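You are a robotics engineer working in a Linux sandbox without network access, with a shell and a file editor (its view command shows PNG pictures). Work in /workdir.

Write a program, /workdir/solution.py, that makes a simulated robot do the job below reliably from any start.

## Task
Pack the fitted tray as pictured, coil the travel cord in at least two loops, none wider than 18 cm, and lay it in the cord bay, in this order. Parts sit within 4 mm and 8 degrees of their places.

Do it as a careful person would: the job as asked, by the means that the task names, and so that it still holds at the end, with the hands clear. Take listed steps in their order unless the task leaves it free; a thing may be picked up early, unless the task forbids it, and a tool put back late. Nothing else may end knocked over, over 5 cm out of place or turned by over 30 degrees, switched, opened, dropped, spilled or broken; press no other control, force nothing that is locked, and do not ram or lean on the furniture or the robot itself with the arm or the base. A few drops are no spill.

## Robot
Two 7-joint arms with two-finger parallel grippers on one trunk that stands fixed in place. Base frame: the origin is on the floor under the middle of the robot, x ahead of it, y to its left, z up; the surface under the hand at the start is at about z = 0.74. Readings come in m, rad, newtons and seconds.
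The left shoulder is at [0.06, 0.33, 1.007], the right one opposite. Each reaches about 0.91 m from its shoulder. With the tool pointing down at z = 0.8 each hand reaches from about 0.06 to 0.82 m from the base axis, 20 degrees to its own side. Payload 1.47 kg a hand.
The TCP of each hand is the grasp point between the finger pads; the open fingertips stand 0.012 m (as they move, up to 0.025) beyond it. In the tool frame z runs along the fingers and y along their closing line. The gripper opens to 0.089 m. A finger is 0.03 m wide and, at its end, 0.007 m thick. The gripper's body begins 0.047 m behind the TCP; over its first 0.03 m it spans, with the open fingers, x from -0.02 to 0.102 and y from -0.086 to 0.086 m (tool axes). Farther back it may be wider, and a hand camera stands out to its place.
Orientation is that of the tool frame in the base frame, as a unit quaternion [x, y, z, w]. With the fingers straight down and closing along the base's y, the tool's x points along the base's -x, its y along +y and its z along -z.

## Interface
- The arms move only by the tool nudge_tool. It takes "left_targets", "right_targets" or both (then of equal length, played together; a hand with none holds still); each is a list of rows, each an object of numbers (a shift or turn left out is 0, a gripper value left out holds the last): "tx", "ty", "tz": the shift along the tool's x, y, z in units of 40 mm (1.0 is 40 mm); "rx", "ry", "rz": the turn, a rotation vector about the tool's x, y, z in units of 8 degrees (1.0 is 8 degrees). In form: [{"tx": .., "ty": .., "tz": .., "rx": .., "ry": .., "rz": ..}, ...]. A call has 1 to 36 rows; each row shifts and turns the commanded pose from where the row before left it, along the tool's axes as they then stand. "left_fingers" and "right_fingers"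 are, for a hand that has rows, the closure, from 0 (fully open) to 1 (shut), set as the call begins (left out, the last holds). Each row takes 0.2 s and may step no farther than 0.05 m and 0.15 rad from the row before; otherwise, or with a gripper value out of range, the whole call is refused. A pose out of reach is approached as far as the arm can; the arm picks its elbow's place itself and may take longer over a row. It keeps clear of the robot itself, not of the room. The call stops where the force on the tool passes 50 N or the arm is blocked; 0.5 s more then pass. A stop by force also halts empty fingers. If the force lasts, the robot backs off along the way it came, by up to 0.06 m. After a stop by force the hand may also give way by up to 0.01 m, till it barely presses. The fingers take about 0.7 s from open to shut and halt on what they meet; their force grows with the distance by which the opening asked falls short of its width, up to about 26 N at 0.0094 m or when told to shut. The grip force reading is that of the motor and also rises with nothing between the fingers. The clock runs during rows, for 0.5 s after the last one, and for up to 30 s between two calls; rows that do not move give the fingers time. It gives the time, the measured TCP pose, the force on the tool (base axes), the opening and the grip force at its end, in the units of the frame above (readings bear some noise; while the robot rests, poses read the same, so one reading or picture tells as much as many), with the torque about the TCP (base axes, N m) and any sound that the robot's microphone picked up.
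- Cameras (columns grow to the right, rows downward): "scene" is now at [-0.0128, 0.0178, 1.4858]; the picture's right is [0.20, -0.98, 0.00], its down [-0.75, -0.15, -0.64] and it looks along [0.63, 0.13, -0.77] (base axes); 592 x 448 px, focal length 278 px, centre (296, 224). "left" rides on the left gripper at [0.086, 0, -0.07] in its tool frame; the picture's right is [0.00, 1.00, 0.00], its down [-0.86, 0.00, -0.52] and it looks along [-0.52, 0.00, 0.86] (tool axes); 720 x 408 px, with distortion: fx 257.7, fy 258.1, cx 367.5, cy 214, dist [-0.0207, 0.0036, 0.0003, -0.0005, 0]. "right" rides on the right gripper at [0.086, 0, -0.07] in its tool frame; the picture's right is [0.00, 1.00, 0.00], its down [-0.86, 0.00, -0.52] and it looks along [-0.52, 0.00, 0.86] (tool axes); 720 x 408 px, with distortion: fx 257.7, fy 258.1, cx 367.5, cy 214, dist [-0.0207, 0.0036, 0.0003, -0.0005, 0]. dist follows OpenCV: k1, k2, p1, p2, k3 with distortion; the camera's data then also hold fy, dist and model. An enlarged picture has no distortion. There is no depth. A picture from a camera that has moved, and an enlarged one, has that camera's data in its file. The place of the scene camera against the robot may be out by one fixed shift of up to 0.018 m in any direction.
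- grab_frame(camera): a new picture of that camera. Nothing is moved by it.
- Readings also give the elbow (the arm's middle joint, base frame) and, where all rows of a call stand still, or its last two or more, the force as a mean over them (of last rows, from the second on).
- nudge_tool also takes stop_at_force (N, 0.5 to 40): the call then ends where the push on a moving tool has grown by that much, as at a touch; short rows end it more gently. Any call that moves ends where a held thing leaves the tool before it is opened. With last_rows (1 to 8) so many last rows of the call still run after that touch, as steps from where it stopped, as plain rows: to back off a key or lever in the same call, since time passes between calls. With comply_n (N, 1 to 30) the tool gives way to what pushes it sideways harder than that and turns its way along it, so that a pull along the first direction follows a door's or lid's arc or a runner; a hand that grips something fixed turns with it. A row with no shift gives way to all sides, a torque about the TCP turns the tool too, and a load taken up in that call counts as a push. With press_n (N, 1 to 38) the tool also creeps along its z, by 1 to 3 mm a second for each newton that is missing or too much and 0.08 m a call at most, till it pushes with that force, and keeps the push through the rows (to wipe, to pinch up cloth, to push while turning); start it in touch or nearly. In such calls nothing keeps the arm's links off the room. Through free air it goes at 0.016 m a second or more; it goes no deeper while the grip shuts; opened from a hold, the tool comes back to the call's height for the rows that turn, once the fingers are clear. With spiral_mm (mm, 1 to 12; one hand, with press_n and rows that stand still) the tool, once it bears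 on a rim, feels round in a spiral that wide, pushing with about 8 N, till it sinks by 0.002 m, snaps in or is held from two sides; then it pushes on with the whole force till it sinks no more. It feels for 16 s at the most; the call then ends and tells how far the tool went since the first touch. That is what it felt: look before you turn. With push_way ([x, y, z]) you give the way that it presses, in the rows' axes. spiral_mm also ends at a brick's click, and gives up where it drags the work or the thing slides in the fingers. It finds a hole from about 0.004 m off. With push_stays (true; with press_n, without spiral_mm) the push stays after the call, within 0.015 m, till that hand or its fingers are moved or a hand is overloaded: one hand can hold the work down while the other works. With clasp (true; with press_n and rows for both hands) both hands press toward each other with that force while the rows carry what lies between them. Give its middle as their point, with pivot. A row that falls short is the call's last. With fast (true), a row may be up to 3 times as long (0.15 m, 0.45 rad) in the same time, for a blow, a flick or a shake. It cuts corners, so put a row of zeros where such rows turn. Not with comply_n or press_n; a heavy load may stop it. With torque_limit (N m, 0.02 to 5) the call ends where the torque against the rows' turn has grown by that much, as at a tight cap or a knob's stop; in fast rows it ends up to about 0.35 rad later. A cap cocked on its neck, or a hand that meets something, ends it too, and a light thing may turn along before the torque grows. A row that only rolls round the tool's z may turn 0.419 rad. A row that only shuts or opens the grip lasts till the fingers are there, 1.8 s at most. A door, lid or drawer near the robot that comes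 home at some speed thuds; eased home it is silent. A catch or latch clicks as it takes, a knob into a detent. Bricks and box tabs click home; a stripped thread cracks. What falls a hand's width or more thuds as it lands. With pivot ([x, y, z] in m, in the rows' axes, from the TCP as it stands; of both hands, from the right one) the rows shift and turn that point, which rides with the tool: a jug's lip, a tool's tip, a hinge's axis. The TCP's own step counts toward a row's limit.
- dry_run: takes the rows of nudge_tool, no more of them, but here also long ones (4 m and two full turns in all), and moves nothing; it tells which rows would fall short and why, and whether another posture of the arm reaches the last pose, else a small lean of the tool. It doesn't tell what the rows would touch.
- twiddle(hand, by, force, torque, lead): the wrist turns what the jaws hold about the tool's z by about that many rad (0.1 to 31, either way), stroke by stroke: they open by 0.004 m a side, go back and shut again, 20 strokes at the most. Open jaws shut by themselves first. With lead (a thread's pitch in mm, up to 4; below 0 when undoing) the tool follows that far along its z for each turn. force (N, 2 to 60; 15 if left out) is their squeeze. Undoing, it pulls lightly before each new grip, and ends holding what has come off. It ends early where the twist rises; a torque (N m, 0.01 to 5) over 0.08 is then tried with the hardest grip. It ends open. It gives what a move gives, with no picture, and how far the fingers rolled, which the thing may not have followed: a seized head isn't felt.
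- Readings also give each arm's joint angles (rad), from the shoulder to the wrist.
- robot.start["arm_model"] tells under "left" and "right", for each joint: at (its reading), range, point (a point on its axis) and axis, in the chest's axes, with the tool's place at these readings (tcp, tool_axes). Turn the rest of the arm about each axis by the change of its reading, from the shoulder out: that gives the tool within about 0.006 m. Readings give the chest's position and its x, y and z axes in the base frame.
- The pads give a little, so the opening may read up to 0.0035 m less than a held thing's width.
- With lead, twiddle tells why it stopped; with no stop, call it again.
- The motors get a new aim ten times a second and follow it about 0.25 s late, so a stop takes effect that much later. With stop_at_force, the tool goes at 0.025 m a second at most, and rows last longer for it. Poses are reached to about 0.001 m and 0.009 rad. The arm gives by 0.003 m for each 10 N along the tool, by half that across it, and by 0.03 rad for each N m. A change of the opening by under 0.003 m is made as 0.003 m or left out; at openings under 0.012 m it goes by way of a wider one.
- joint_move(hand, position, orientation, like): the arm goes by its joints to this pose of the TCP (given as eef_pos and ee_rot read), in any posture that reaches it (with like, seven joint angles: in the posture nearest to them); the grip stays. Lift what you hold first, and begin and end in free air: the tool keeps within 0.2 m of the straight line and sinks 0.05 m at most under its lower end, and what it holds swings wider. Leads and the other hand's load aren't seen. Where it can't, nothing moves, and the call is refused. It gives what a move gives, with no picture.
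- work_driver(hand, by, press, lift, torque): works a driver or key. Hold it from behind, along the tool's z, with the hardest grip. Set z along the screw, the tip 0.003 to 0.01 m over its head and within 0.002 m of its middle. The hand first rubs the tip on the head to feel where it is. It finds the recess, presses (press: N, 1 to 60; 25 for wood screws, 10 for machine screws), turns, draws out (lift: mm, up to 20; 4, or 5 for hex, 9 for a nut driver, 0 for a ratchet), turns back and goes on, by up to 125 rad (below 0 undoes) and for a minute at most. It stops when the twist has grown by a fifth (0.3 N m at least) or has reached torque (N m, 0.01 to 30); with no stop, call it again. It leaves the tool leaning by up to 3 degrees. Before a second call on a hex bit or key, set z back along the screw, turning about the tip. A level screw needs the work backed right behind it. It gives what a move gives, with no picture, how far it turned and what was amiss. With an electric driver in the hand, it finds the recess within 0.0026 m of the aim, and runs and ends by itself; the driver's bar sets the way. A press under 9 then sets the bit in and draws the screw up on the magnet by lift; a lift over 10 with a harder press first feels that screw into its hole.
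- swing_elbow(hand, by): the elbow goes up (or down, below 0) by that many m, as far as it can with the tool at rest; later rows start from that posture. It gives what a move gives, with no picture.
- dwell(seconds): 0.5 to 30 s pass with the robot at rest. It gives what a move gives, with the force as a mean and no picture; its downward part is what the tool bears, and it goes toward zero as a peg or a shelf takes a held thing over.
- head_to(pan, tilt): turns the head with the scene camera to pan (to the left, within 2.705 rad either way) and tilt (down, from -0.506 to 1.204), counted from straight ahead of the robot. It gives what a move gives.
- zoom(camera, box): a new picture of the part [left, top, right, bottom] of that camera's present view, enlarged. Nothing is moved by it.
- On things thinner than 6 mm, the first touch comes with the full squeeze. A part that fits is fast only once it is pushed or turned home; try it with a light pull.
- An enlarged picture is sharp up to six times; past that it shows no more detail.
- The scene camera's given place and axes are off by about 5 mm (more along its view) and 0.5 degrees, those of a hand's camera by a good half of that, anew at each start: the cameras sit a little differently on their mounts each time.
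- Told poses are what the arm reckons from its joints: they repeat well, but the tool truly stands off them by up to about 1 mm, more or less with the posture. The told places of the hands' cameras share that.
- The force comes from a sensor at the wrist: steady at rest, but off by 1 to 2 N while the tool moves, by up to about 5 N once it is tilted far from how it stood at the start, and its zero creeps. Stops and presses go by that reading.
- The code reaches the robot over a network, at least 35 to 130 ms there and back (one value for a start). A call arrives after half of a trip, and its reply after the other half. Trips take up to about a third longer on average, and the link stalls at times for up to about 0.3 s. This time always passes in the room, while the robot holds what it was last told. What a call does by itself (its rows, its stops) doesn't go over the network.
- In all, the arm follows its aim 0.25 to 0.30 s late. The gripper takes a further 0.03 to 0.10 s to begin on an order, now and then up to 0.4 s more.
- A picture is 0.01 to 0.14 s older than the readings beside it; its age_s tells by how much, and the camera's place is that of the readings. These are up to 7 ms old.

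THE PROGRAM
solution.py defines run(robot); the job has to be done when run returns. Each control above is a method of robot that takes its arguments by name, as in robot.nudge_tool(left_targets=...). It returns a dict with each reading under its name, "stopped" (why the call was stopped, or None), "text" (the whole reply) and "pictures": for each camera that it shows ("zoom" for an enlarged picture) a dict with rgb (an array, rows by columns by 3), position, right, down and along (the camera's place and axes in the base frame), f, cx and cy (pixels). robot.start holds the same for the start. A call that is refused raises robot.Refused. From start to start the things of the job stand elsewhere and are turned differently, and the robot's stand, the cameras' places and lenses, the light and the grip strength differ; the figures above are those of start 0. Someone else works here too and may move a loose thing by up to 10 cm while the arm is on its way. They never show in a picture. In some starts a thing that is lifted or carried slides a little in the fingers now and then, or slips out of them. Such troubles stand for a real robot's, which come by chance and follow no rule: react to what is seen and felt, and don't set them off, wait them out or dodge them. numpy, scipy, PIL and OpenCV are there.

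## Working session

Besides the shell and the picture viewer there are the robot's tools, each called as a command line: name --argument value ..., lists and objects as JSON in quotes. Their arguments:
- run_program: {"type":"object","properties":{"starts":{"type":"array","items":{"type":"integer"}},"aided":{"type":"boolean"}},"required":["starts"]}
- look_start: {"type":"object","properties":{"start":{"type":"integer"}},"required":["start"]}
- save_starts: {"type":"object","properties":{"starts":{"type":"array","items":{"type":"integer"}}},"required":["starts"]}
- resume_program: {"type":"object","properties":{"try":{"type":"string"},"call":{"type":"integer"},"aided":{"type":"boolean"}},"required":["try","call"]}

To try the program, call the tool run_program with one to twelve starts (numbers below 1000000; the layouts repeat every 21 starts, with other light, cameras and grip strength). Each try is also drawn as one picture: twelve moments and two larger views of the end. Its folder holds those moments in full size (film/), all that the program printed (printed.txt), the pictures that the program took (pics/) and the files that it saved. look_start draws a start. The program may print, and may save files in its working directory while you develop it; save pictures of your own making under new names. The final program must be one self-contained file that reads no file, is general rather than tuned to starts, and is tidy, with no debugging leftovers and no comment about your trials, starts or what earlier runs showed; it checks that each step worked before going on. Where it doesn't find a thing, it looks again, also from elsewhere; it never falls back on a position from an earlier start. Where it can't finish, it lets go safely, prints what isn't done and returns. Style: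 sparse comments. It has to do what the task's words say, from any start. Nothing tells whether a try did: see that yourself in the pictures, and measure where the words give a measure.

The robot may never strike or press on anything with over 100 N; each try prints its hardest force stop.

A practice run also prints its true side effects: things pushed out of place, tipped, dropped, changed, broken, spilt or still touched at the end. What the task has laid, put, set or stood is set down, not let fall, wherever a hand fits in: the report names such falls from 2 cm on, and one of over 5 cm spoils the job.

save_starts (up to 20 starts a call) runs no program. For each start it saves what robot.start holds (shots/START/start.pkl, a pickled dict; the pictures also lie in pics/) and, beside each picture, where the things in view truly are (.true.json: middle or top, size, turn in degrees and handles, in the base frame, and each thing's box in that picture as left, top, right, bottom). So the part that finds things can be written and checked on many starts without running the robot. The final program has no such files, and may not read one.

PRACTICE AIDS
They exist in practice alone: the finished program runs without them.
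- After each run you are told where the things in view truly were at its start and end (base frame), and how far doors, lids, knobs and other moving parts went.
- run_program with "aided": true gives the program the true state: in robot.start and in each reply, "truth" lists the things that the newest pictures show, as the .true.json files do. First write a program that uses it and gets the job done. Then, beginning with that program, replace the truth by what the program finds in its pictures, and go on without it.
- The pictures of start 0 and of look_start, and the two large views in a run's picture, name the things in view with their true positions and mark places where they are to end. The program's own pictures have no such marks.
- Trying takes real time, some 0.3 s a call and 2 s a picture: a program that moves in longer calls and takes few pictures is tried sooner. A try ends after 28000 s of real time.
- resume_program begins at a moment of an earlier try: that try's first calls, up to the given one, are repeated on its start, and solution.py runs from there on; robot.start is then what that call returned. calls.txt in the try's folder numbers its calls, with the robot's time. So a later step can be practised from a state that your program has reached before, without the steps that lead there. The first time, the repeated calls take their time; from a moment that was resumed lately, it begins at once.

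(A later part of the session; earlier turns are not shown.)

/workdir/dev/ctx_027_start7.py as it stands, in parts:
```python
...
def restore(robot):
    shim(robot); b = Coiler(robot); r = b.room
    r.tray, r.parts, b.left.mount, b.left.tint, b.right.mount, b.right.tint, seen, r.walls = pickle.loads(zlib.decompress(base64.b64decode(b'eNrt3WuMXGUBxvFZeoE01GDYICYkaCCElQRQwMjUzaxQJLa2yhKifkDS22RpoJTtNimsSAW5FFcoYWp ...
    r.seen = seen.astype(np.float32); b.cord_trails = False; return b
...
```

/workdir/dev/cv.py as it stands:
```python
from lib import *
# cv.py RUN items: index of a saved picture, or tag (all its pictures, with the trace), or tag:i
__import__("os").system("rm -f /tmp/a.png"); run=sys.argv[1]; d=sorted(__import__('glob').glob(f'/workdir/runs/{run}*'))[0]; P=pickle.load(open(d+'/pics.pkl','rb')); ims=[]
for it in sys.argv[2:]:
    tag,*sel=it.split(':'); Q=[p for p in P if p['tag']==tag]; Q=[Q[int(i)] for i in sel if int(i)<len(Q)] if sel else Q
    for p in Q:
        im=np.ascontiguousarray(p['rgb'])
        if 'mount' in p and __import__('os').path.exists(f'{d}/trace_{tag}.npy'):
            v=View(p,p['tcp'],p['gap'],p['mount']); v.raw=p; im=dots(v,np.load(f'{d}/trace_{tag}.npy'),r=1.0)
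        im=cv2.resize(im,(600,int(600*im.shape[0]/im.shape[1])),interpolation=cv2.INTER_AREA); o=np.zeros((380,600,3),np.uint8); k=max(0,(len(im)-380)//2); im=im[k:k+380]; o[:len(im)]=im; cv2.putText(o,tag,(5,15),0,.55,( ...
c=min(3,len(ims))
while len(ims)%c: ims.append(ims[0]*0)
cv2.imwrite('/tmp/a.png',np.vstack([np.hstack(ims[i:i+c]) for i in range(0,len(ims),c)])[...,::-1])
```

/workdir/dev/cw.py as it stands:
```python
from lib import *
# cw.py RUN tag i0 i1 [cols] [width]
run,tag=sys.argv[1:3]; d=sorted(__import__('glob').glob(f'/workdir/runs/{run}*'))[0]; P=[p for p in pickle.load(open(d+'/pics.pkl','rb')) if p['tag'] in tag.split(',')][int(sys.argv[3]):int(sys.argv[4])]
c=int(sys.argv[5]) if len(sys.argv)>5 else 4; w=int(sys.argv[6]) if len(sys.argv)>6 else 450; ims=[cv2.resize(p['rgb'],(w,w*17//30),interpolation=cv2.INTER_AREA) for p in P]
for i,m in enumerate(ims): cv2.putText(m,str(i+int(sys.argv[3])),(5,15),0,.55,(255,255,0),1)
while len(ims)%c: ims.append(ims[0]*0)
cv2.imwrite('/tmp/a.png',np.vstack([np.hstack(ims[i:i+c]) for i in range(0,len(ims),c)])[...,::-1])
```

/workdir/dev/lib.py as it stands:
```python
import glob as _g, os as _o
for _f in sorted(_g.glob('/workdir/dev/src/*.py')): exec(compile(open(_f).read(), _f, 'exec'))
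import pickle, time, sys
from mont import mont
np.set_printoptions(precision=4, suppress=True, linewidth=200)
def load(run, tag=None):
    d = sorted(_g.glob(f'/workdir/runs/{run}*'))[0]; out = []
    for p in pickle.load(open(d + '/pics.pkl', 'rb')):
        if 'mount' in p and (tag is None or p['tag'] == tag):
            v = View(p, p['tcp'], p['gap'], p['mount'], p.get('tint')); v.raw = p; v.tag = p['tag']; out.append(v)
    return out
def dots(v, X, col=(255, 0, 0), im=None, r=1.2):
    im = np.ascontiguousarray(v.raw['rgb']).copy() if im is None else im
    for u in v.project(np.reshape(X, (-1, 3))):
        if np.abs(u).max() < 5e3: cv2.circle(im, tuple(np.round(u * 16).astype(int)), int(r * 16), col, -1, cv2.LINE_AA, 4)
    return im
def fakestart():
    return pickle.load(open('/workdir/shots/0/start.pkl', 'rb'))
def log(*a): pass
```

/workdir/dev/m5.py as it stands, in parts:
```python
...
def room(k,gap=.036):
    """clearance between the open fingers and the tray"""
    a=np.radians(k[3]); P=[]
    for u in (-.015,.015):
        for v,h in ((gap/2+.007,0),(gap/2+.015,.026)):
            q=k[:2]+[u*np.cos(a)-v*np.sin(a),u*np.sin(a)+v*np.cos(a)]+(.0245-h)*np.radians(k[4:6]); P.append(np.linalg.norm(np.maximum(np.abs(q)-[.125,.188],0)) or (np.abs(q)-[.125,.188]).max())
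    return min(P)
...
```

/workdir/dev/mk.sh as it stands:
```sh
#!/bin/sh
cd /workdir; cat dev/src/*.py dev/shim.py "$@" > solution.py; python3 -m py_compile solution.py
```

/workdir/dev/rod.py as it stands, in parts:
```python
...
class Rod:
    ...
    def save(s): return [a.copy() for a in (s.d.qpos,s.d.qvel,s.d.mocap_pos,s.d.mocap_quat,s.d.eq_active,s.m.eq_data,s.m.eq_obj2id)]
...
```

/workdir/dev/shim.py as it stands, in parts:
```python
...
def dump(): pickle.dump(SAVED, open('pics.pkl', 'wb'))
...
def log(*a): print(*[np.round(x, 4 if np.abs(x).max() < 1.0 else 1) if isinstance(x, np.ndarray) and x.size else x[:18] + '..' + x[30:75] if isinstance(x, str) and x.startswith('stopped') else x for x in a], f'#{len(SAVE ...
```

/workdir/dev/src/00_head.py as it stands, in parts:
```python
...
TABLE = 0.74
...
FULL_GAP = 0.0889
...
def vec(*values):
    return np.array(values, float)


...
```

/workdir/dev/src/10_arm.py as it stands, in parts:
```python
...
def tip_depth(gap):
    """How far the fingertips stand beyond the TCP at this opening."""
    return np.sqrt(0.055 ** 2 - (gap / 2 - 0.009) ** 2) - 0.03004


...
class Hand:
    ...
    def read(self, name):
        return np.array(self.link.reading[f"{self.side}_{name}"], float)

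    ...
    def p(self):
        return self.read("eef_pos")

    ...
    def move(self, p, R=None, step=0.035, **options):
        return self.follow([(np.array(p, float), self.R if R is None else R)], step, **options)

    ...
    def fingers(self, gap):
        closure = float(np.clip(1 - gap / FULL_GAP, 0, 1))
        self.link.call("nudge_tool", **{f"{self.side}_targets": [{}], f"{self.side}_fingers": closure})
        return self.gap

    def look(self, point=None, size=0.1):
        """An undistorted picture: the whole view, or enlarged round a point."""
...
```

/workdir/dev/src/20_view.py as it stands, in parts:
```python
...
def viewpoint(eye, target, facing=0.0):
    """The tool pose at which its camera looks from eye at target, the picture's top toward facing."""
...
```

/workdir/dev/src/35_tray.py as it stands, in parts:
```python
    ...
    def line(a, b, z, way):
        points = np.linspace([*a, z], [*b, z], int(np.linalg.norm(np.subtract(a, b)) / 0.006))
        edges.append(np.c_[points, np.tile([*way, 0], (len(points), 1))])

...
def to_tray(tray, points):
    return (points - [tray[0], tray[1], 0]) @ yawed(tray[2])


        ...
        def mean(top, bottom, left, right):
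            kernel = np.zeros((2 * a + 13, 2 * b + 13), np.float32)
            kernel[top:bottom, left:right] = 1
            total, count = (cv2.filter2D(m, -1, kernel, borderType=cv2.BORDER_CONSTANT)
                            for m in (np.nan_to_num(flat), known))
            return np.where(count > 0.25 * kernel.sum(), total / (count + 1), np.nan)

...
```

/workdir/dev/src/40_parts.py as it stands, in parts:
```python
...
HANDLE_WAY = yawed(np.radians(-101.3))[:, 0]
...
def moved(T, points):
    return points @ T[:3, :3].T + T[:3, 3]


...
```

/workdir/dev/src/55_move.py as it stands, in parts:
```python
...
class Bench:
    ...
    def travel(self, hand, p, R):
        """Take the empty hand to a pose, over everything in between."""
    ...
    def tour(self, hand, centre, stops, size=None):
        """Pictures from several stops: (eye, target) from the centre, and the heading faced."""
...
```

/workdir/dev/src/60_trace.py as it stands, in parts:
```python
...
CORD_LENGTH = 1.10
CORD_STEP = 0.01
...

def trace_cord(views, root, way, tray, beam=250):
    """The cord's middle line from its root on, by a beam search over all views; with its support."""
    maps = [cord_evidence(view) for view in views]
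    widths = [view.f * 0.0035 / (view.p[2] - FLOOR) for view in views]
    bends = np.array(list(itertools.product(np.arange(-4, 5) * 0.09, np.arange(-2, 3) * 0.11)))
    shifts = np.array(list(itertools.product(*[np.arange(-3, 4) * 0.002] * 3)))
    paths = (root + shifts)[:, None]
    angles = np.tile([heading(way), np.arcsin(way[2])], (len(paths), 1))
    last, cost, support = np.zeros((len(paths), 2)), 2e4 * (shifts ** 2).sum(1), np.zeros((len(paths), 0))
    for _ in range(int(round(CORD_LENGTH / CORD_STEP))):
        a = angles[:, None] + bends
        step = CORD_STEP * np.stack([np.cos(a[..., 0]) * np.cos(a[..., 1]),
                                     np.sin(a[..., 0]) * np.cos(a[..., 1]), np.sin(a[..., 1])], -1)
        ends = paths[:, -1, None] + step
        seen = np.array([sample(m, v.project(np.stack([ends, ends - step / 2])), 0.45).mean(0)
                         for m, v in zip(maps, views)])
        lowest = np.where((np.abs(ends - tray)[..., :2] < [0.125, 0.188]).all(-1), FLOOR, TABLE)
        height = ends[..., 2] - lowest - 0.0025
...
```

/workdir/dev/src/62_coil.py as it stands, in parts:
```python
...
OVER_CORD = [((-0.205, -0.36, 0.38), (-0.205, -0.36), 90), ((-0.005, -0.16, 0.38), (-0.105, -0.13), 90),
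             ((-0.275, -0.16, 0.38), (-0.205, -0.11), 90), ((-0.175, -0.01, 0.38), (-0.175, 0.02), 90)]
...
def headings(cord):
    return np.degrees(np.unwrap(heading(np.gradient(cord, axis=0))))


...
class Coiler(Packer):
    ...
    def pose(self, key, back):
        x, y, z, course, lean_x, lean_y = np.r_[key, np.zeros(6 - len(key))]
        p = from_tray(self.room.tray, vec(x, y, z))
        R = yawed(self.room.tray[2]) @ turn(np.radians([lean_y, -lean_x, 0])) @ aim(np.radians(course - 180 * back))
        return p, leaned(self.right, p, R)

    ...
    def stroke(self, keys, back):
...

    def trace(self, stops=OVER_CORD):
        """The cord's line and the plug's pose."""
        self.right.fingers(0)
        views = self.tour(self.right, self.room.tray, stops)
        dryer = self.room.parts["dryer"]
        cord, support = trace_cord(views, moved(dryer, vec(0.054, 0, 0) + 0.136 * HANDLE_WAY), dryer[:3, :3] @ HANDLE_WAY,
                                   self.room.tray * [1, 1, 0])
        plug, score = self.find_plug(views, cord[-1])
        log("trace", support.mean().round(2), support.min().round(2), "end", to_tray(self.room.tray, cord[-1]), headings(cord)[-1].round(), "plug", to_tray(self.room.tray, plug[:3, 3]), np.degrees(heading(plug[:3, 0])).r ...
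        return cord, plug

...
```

View /tmp/a.png

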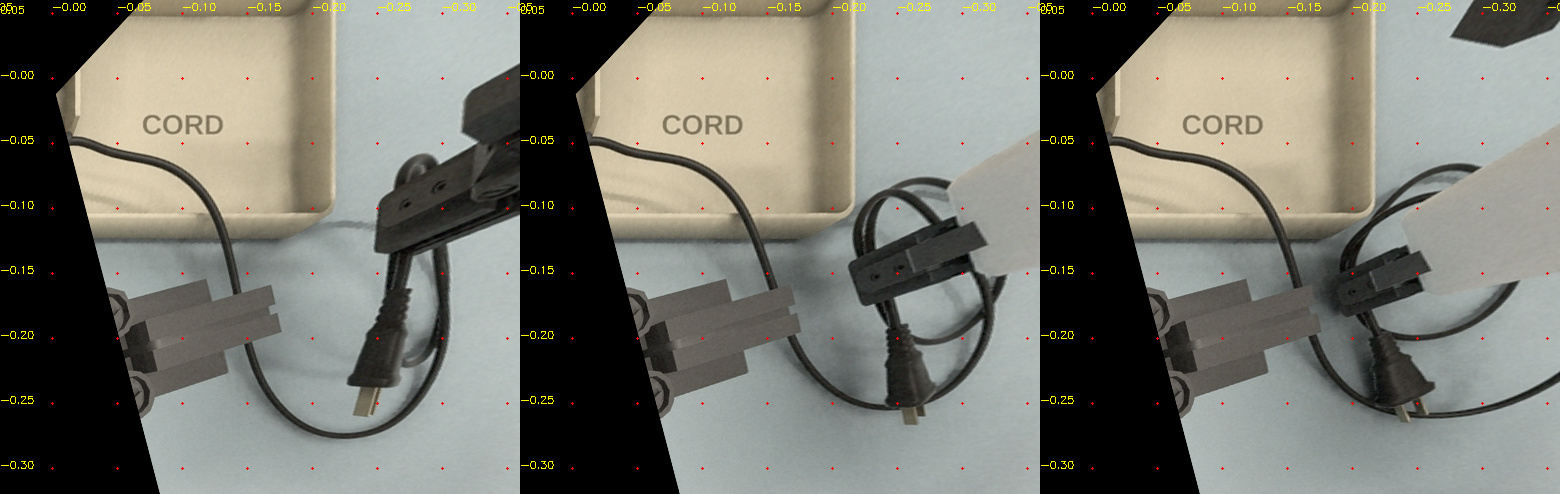

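```bash
cd /workdir && python3 - <<'E'
s=open('dev/src/60_trace.py').read()
s=s.replace("def trace_cord(views, root, way, tray, beam=250):","def trace_cord(views, root, way, tray, length=CORD_LENGTH, beam=250):").replace("range(int(round(CORD_LENGTH / CORD_STEP)))","range(int(round(length / CORD_STEP)))")
open('dev/src/60_trace.py','w').write(s)
s=open('dev/src/62_coil.py').read()
s=s.replace('''    def trace(self, stops=OVER_CORD):
        """The cord's line and the plug's pose."""
        self.right.fingers(0)
        views = self.tour(self.right, self.room.tray, stops)
        dryer = self.room.parts["dryer"]
        cord, support = trace_cord(views, moved(dryer, vec(0.054, 0, 0) + 0.136 * HANDLE_WAY), dryer[:3, :3] @ HANDLE_WAY,
                                   self.room.tray * [1, 1, 0])
''','''    def line(self, views, length=CORD_LENGTH):
        dryer = self.room.parts["dryer"]
        root = moved(dryer, vec(0.054, 0, 0) + 0.136 * HANDLE_WAY)
        return trace_cord(views, root, dryer[:3, :3] @ HANDLE_WAY, self.room.tray * [1, 1, 0], length)

    def trace(self, stops=OVER_CORD):
        """The cord's line and the plug's pose."""
        self.right.fingers(0)
        views = self.tour(self.right, self.room.tray, stops)
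        cord, support = self.line(views)
''')
open('dev/src/62_coil.py','w').write(s)
E
cat > dev/e_d2.py <<'E'
def lead(b, tag):
    R, L = b.right, b.left; t = b.room.tray * [1, 1, 0]; TAG[0] = tag
    cord, sup = b.line([L.look(t + vec(-.16, -.15, .76), .3), R.look()], .34); np.save(f'trace_{tag}.npy', cord)
    X = to_tray(b.room.tray, cord); log(tag, sup[15:].mean().round(2), np.c_[X[16:31:2] * 1000, headings(cord)[16:31:2] + 360].round().astype(int).tolist())
    return X, headings(cord) + 360
def run(robot):
    b = restore(robot); R, L = b.right, b.left
    b.go = lambda hand, p, Q: b.travel(hand, p, Q)
    t = b.room.tray * [1, 1, 0]; c = t + vec(-.17, -.2, .76)
    try:
        b.travel(L, *viewpoint(t + vec(-.29, .06, 1.0), t + vec(-.21, -.08, .76), -1.1))
        k = vec(-.17, -.19, .774, 200); n = vec(-.185, -.16, .795, 205); b.stroke([k, k + vec(0, 0, .02, 0), n], True); k = n
        for i, z in enumerate((.79, .785, .775, None)):
            X, H = lead(b, f's{i}')
            if z is None: break
            n = vec(*X[22, :2], z, np.clip(H[22] - 10, 190, 250)); b.stroke([k, n], True); k = n; log(k * [1000, 1000, 1000, 1])
    except Trouble as t: print('gave up', t)
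    finally: dump()
E
sh dev/mk.sh dev/ctx_027_start7.py dev/e_d2.py
```

```text
(no output)
```

resume_program --try "032_start7" --call 382 --aided true

```text
start 7: the program ran to its end; ended at 670 s after 2 calls; force stops 0; side effects: ds cord is still touched; picture: runs/033_start7/film.png
truly, at the start (base frame, m): blue travel dryer middle [0.731, 0.453, 0.761], turned -92.0 degrees; diffuser bowl middle [0.67, -0.222, 0.768], turned -88.0 degrees; styling nozzle middle [0.897, -0.21, 0.767], turned 29.0 degrees; plug adapter middle [0.424, -0.366, 0.76], turned -84.0 degrees; heat spray middle [0.534, -0.162, 0.775], turned -32.0 degrees; round brush middle [0.768, -0.198, 0.755], turned -91.0 degrees; heat spray cap middle [0.403, -0.157, 0.752], turned -163.0 degrees; travel cord middle [0.511, 0.258, 0.743]; cord bay top [0.586, 0.012, 0.745], turned -90.0 degrees; travel dryer plug middle [0.465, -0.223, 0.748], turned -180.0 degrees; fitted tray middle [0.625, 0.11, 0.762], turned -90.0 degrees; motor carrier middle [0.6, -0.43, 0.752], turned -90.0 degrees; lint filter middle [0.5, -0.44, 0.749], turned -90.0 degrees; mica sleeve middle [0.7, -0.44, 0.771], turned -90.0 degrees; fan rotor middle [0.6, -0.53, 0.753], turned -90.0 degrees; filter cap middle [0.5, -0.53, 0.752], turned -90.0 degrees
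truly, at the end (base frame, m): blue travel dryer middle [0.595, 0.197, 0.781], turned -89.0 degrees; diffuser bowl middle [0.636, 0.159, 0.773], turned -73.0 degrees; styling nozzle middle [0.715, 0.259, 0.772], turned 91.0 degrees; plug adapter middle [0.715, 0.194, 0.765], turned -90.0 degrees; heat spray middle [0.715, 0.137, 0.78], turned -34.0 degrees; round brush middle [0.711, 0.014, 0.761], turned -91.0 degrees; heat spray cap middle [0.715, 0.137, 0.807], turned -164.0 degrees; travel cord middle [0.464, -0.104, 0.764]; cord bay top [0.586, 0.012, 0.745], turned -90.0 degrees; travel dryer plug middle [0.394, -0.111, 0.753], turned 118.0 degrees; fitted tray middle [0.625, 0.11, 0.762], turned -90.0 degrees; lint filter middle [0.5, -0.44, 0.749], turned -90.0 degrees; motor carrier middle [0.6, -0.43, 0.752], turned -90.0 degrees; mica sleeve middle [0.7, -0.44, 0.771], turned -90.0 degrees
gave up joint_move was refused: it found no way there; nothing moved
```

```bash
cd /workdir && grep -v stroke runs/033_start7/log.txt; tail -1 runs/033_start7/calls.txt; python3 dev/cv.py 033 s0 s1:1 s3 s2:1
```

```text
383 669.4 s nudge_toolgrep: runs/033_start7/log.txt: No such file or directory
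Traceback (most recent call last):
  File "/workdir/dev/cv.py", line 12, in <module>
    while len(ims)%c: ims.append(ims[0]*0)
          ~~~~~~~~^~
ZeroDivisionError: integer modulo by zero
```

View /tmp/a.png

```text
The path /tmp/a.png does not exist. Please provide a valid path.
```

```bash
cd /workdir && sed -i 's/b.travel(L, \*viewpoint(t + vec(-.29, .06, 1.0), t + vec(-.21, -.08, .76), -1.1))/log(L.move(*viewpoint(t + vec(-.27, .08, 1.02), t + vec(-.2, -.04, .76), -1.3)))/' dev/e_d2.py && sh dev/mk.sh dev/ctx_027_start7.py dev/e_d2.py
```

```text
(no output)
```

resume_program --try "032_start7" --call 382 --aided true

```text
start 7: the program ran to its end; ended at 676 s after 13 calls; force stops 0; side effects: ds cord is still touched; picture: runs/034_start7/film.png
truly, at the start (base frame, m): blue travel dryer middle [0.731, 0.453, 0.761], turned -92.0 degrees; diffuser bowl middle [0.67, -0.222, 0.768], turned -88.0 degrees; styling nozzle middle [0.897, -0.21, 0.767], turned 29.0 degrees; plug adapter middle [0.424, -0.366, 0.76], turned -84.0 degrees; heat spray middle [0.534, -0.162, 0.775], turned -32.0 degrees; round brush middle [0.768, -0.198, 0.755], turned -91.0 degrees; heat spray cap middle [0.403, -0.157, 0.752], turned -163.0 degrees; travel cord middle [0.511, 0.258, 0.743]; cord bay top [0.586, 0.012, 0.745], turned -90.0 degrees; travel dryer plug middle [0.465, -0.223, 0.748], turned -180.0 degrees; fitted tray middle [0.625, 0.11, 0.762], turned -90.0 degrees; motor carrier middle [0.6, -0.43, 0.752], turned -90.0 degrees; lint filter middle [0.5, -0.44, 0.749], turned -90.0 degrees; mica sleeve middle [0.7, -0.44, 0.771], turned -90.0 degrees; fan rotor middle [0.6, -0.53, 0.753], turned -90.0 degrees; filter cap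 middle [0.5, -0.53, 0.752], turned -90.0 degrees
truly, at the end (base frame, m): blue travel dryer middle [0.595, 0.197, 0.781], turned -89.0 degrees; diffuser bowl middle [0.636, 0.159, 0.773], turned -73.0 degrees; styling nozzle middle [0.715, 0.259, 0.772], turned 91.0 degrees; plug adapter middle [0.715, 0.194, 0.765], turned -90.0 degrees; heat spray middle [0.715, 0.137, 0.78], turned -34.0 degrees; round brush middle [0.711, 0.014, 0.761], turned -91.0 degrees; heat spray cap middle [0.715, 0.137, 0.807], turned -164.0 degrees; travel cord middle [0.436, -0.083, 0.753]; cord bay top [0.586, 0.012, 0.745], turned -90.0 degrees; travel dryer plug middle [0.345, -0.059, 0.751], turned 108.0 degrees; fitted tray middle [0.625, 0.11, 0.762], turned -90.0 degrees; lint filter middle [0.5, -0.44, 0.749], turned -90.0 degrees; motor carrier middle [0.6, -0.43, 0.752], turned -90.0 degrees
```

```bash
cd /workdir && grep -v stroke runs/034_start7/log.txt; tail -1 runs/034_start7/calls.txt; python3 dev/cv.py 034 s0 s1:1 s3 s2:1
```

```text
None #0
s0 0.76 [[-162, -124, 767, 208], [-179, -133, 761, 208], [-196, -141, 756, 203], [-215, -149, 754, 205], [-231, -160, 751, 221], [-245, -174, 749, 231], [-256, -191, 747, 242], [-263, -209, 745, 260]] #2
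[-214.6 -148.9  790.   195.4] #2
s1 0.82 [[-160, -124, 764, 208], [-177, -133, 760, 208], [-194, -141, 756, 203], [-213, -148, 756, 198], [-231, -154, 761, 198], [-250, -160, 767, 198], [-269, -165, 767, 193], [-286, -171, 759, 210]] #4
[-213.1 -148.1  785.   190. ] #4
s2 0.81 [[-160, -124, 766, 208], [-177, -133, 761, 208], [-194, -142, 758, 208], [-213, -150, 759, 193], [-232, -152, 764, 187], [-252, -155, 766, 187], [-271, -158, 761, 193], [-288, -164, 753, 211]] #6
[-212.8 -149.9  775.   190. ] #6
s3 0.76 [[-160, -124, 758, 211], [-178, -133, 754, 208], [-195, -142, 750, 208], [-213, -150, 751, 195], [-233, -154, 753, 190], [-252, -157, 754, 187], [-272, -160, 751, 193], [-291, -164, 746, 193]] #8
395 675.5 s zoom
```

View /tmp/a.png

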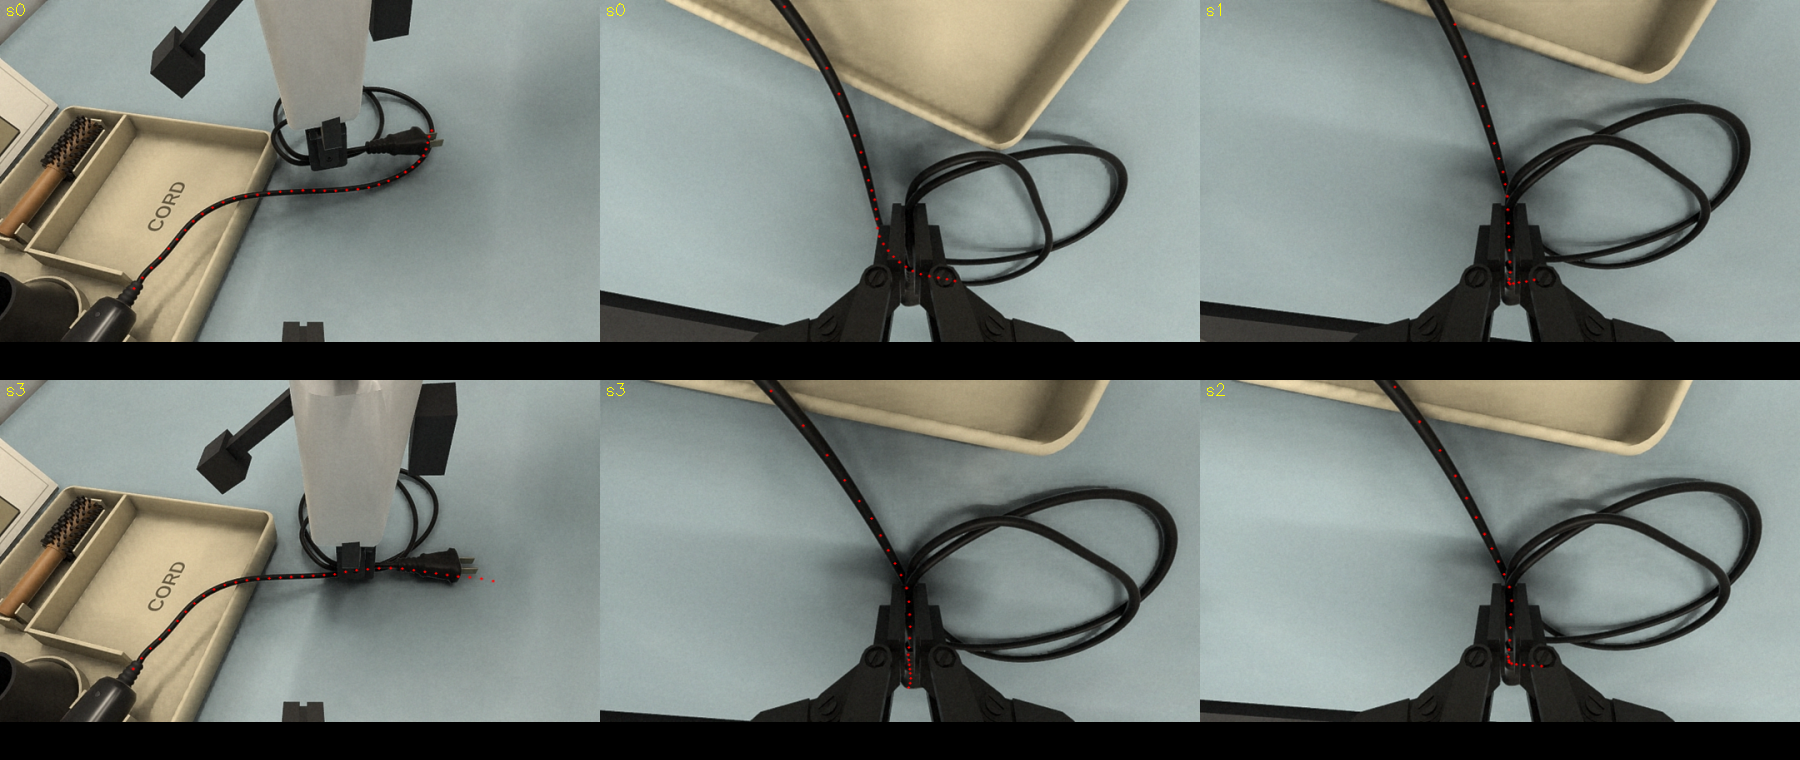

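```bash
cd /workdir
cat > dev/e_d3.py <<'E'
def run(robot):
    b = restore(robot); R, L = b.right, b.left
    t = b.room.tray * [1, 1, 0]
    def see(tag, c=(-.16, -.15, .76)): TAG[0] = tag; L.look(t + c, .3); R.look()
    try:
        k = vec(-.213, -.149, .775, 200); p, Q = b.pose(k, True); R.move(p, Q)
        for gap in (.012, .02, .028): R.fingers(gap)
        see('w'); log(R.move(vec(*p[:2], TABLE + tip_depth(.028) - .004), Q, step=.001, stop_at_force=3), R.p[2] - tip_depth(R.gap), R.read('wrist_force'))
        ground = R.p[2] - tip_depth(R.gap); see('w')
        for gap in (.02, .012, 0): R.move(vec(*p[:2], ground + tip_depth(max(gap, 0.005)) + 0.0002), Q, right_fingers=1 - gap / FULL_GAP)
        for _ in range(4):
            R.fingers(0); log("pinch", R.gap, R.read("gripper_force"))
            if R.read("gripper_force") > 20: break
            R.fingers(R.gap + 0.0032)
        k[2] = R.p[2]
        for n in (vec(-.205, -.149, .83, 205), vec(-.14, -.16, .85, 270), vec(-.07, -.14, .84, 325), vec(-.045, -.145, .80, 350), vec(-.04, -.162, .777, 355)):
            b.stroke([k, n], True); k = n; see('w', (-.1, -.12, .78))
    except Trouble as t: print('gave up', t)
    finally: dump()
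E
sh dev/mk.sh dev/ctx_027_start7.py dev/e_d3.py
```

```text
(no output)
```

resume_program --try "034_start7" --call 395 --aided true

```text
start 7: the program ran to its end; ended at 698 s after 28 calls; force stops 0; side effects: ds cord is still touched; picture: runs/035_start7/film.png
truly, at the start (base frame, m): blue travel dryer middle [0.731, 0.453, 0.761], turned -92.0 degrees; diffuser bowl middle [0.67, -0.222, 0.768], turned -88.0 degrees; styling nozzle middle [0.897, -0.21, 0.767], turned 29.0 degrees; plug adapter middle [0.424, -0.366, 0.76], turned -84.0 degrees; heat spray middle [0.534, -0.162, 0.775], turned -32.0 degrees; round brush middle [0.768, -0.198, 0.755], turned -91.0 degrees; heat spray cap middle [0.403, -0.157, 0.752], turned -163.0 degrees; travel cord middle [0.511, 0.258, 0.743]; cord bay top [0.586, 0.012, 0.745], turned -90.0 degrees; travel dryer plug middle [0.465, -0.223, 0.748], turned -180.0 degrees; fitted tray middle [0.625, 0.11, 0.762], turned -90.0 degrees; motor carrier middle [0.6, -0.43, 0.752], turned -90.0 degrees; lint filter middle [0.5, -0.44, 0.749], turned -90.0 degrees; mica sleeve middle [0.7, -0.44, 0.771], turned -90.0 degrees; fan rotor middle [0.6, -0.53, 0.753], turned -90.0 degrees; filter cap middle [0.5, -0.53, 0.752], turned -90.0 degrees
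truly, at the end (base frame, m): blue travel dryer middle [0.598, 0.198, 0.781], turned -87.0 degrees; diffuser bowl middle [0.638, 0.16, 0.773], turned -72.0 degrees; styling nozzle middle [0.716, 0.262, 0.772], turned 91.0 degrees; plug adapter middle [0.716, 0.197, 0.765], turned -89.0 degrees; heat spray middle [0.718, 0.139, 0.78], turned -33.0 degrees; round brush middle [0.716, 0.016, 0.761], turned -90.0 degrees; heat spray cap middle [0.718, 0.139, 0.807], turned -163.0 degrees; travel cord middle [0.602, 0.011, 0.771]; cord bay top [0.591, 0.012, 0.745], turned -89.0 degrees; travel dryer plug middle [0.655, -0.049, 0.772], turned -88.0 degrees; fitted tray middle [0.628, 0.111, 0.762], turned -89.0 degrees; packing leaflet middle [0.888, 0.112, 0.873], turned -88.0 degrees; motor carrier middle [0.6, -0.43, 0.752], turned -90.0 degrees; lint filter middle [0.5, -0.44, 0.749], turned -90.0 degrees; mica sleeve middle [0.7, -0.44, 0.771], turned -90.0 degrees
```

```bash
cd /workdir && cut -c1-120 runs/035_start7/log.txt; tail -1 runs/035_start7/calls.txt; python3 dev/cw.py 035 w 0 14 4 480
```

```text
stopped in row 12 ..: the force on the tool changed by as much as 0.7401542582417652 [0.  0.  0.2] #2
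pinch 0.0047 28.3 #4
stroke None [ -0.2  -0.1   0.8 205. ] [-0.9761  0.3364 -0.2   ] 0.2 [ 0.3  0.2  0.4  2.2 -0.1  0.7  0.3] 0.0047 #4
stroke None [ -0.1  -0.2   0.8 270. ] [ 0.1282 -0.0386 -0.1   ] 0.2 [ 0.2  0.3  0.4  2.  -0.2  0.8 -0.9] 0.0043 #6
stroke None [ -0.1  -0.1   0.8 325. ] [ 0.2205 -0.1115  0.    ] 0.3 [ 0.1  0.6  0.6  1.7 -0.4  0.9 -1.8] 0.0043 #8
stroke None [ -0.   -0.1   0.8 350. ] [-0.2 -1.1  0.3] 0.4 [ 0.   0.7  0.6  1.6 -0.5  0.9 -2.2] 0.0043 #10
stroke None [ -0.   -0.2   0.8 355. ] [-0.1  2.   0.9] 0.4 [ 0.   0.8  0.6  1.7 -0.5  0.9 -2.3] 0.0043 #12
423 698.0 s zoom
```

View /tmp/a.png

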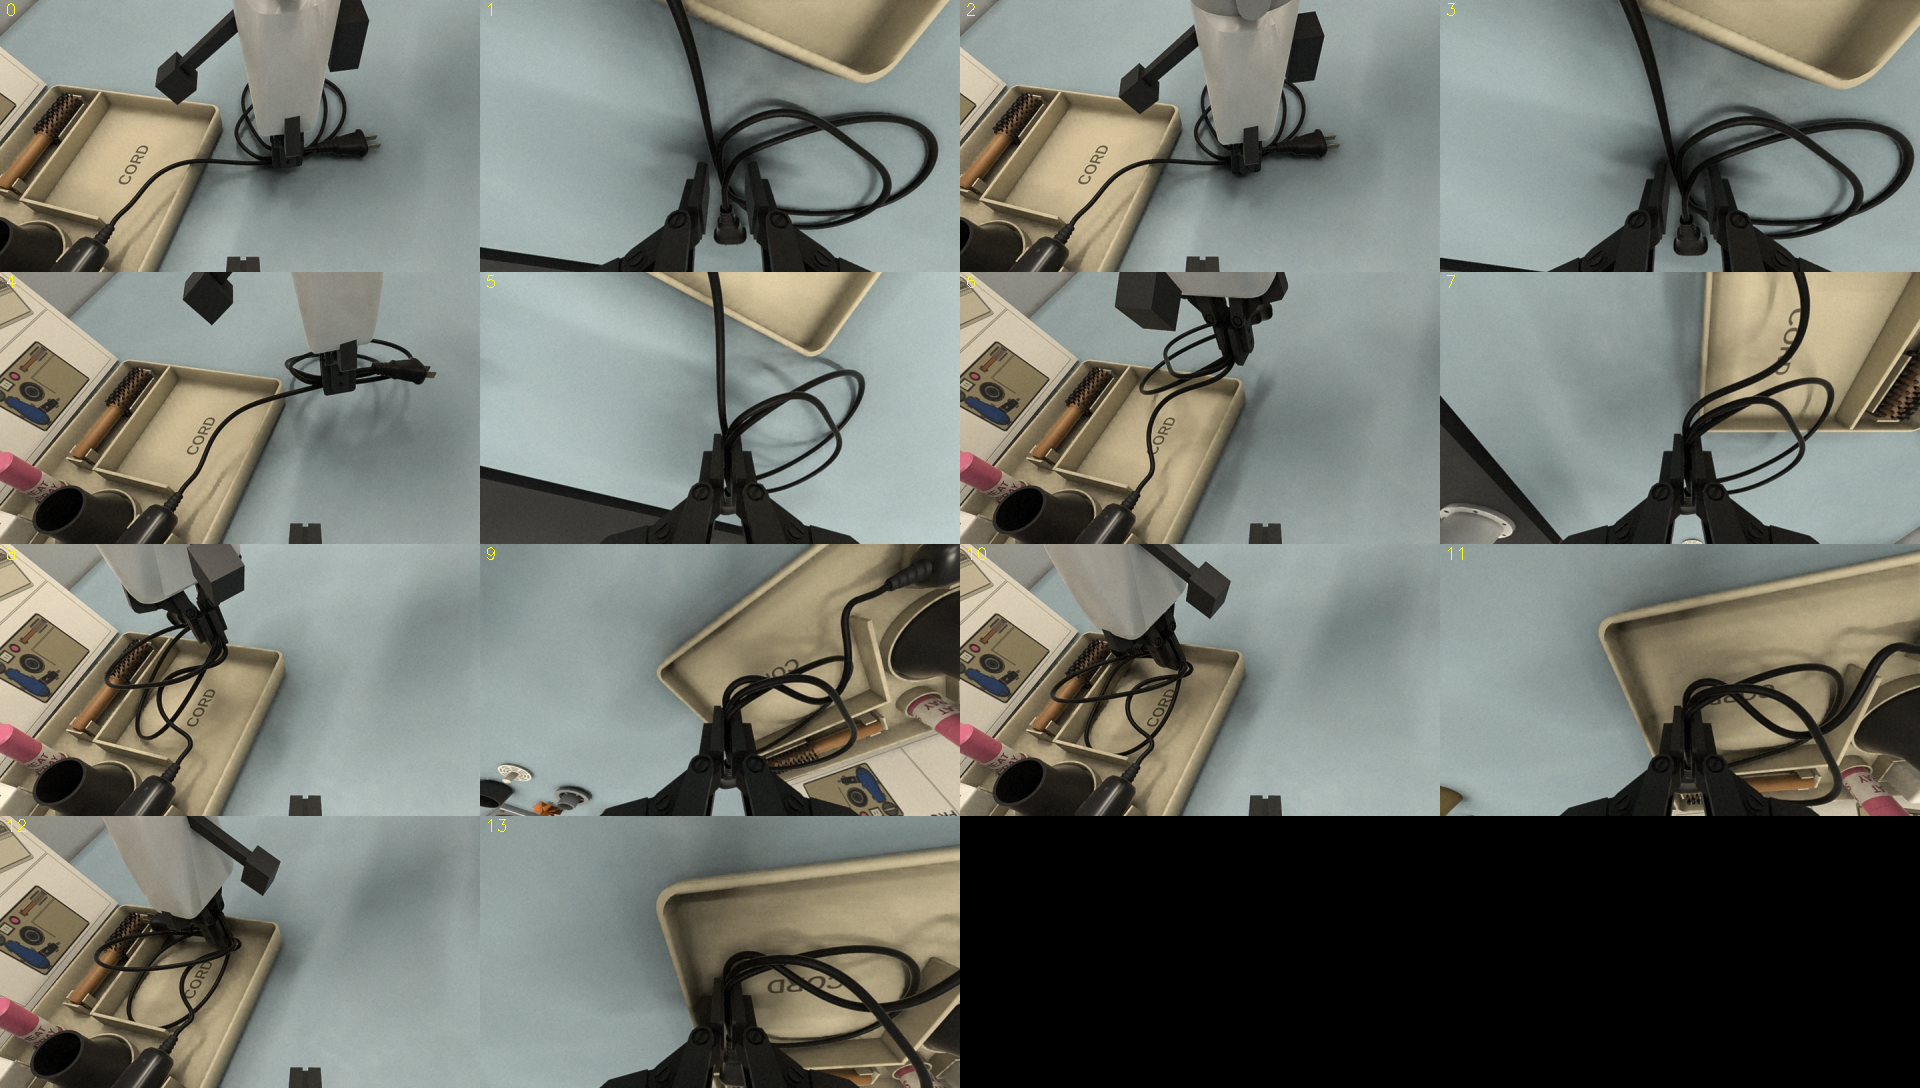

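```bash
cd /workdir && python3 - <<'E'
import pickle,cv2,numpy as np
P=pickle.load(open('runs/035_start7/pics.pkl','rb')); o=[]
for i in (6,8,10,12):
    im=P[i]['rgb']; h,w=im.shape[:2]; im=im[:int(.85*h),int(.12*w):int(.65*w)]; o.append(cv2.resize((255*(im/255.)**.6).astype(np.uint8),(470,425),interpolation=cv2.INTER_AREA))
r=[cv2.resize((255*(P[i]['rgb'][:,200:]/255.)**.6).astype(np.uint8),(470,330),interpolation=cv2.INTER_AREA) for i in (7,9,11,13)]
cv2.imwrite('/tmp/a.png',np.vstack([np.hstack(o),np.hstack(r)])[...,::-1]); print(P[6]['rgb'].shape,P[7]['rgb'].shape)
E
ls runs/035_start7/film; grep -n . runs/035_start7/calls.txt | sed -n 404,414p
```

```text
(411, 720, 3) (411, 720, 3)
00_668s.png
01_668s.png
02_668s.png
03_668s.png
04_668s.png
05_668s.png
06_698s.png
07_698s.png
08_698s.png
09_698s.png
10_698s.png
11_698s.png
404:404 683.7 s zoom
405:405 685.0 s nudge_tool
406:406 686.4 s nudge_tool
407:407 687.2 s nudge_tool
408:408 688.0 s nudge_tool
409:409 689.3 s nudge_tool
410:410 689.4 s zoom
411:411 689.5 s zoom
412:412 692.2 s nudge_tool
413:413 692.3 s zoom
414:414 692.4 s zoom
```

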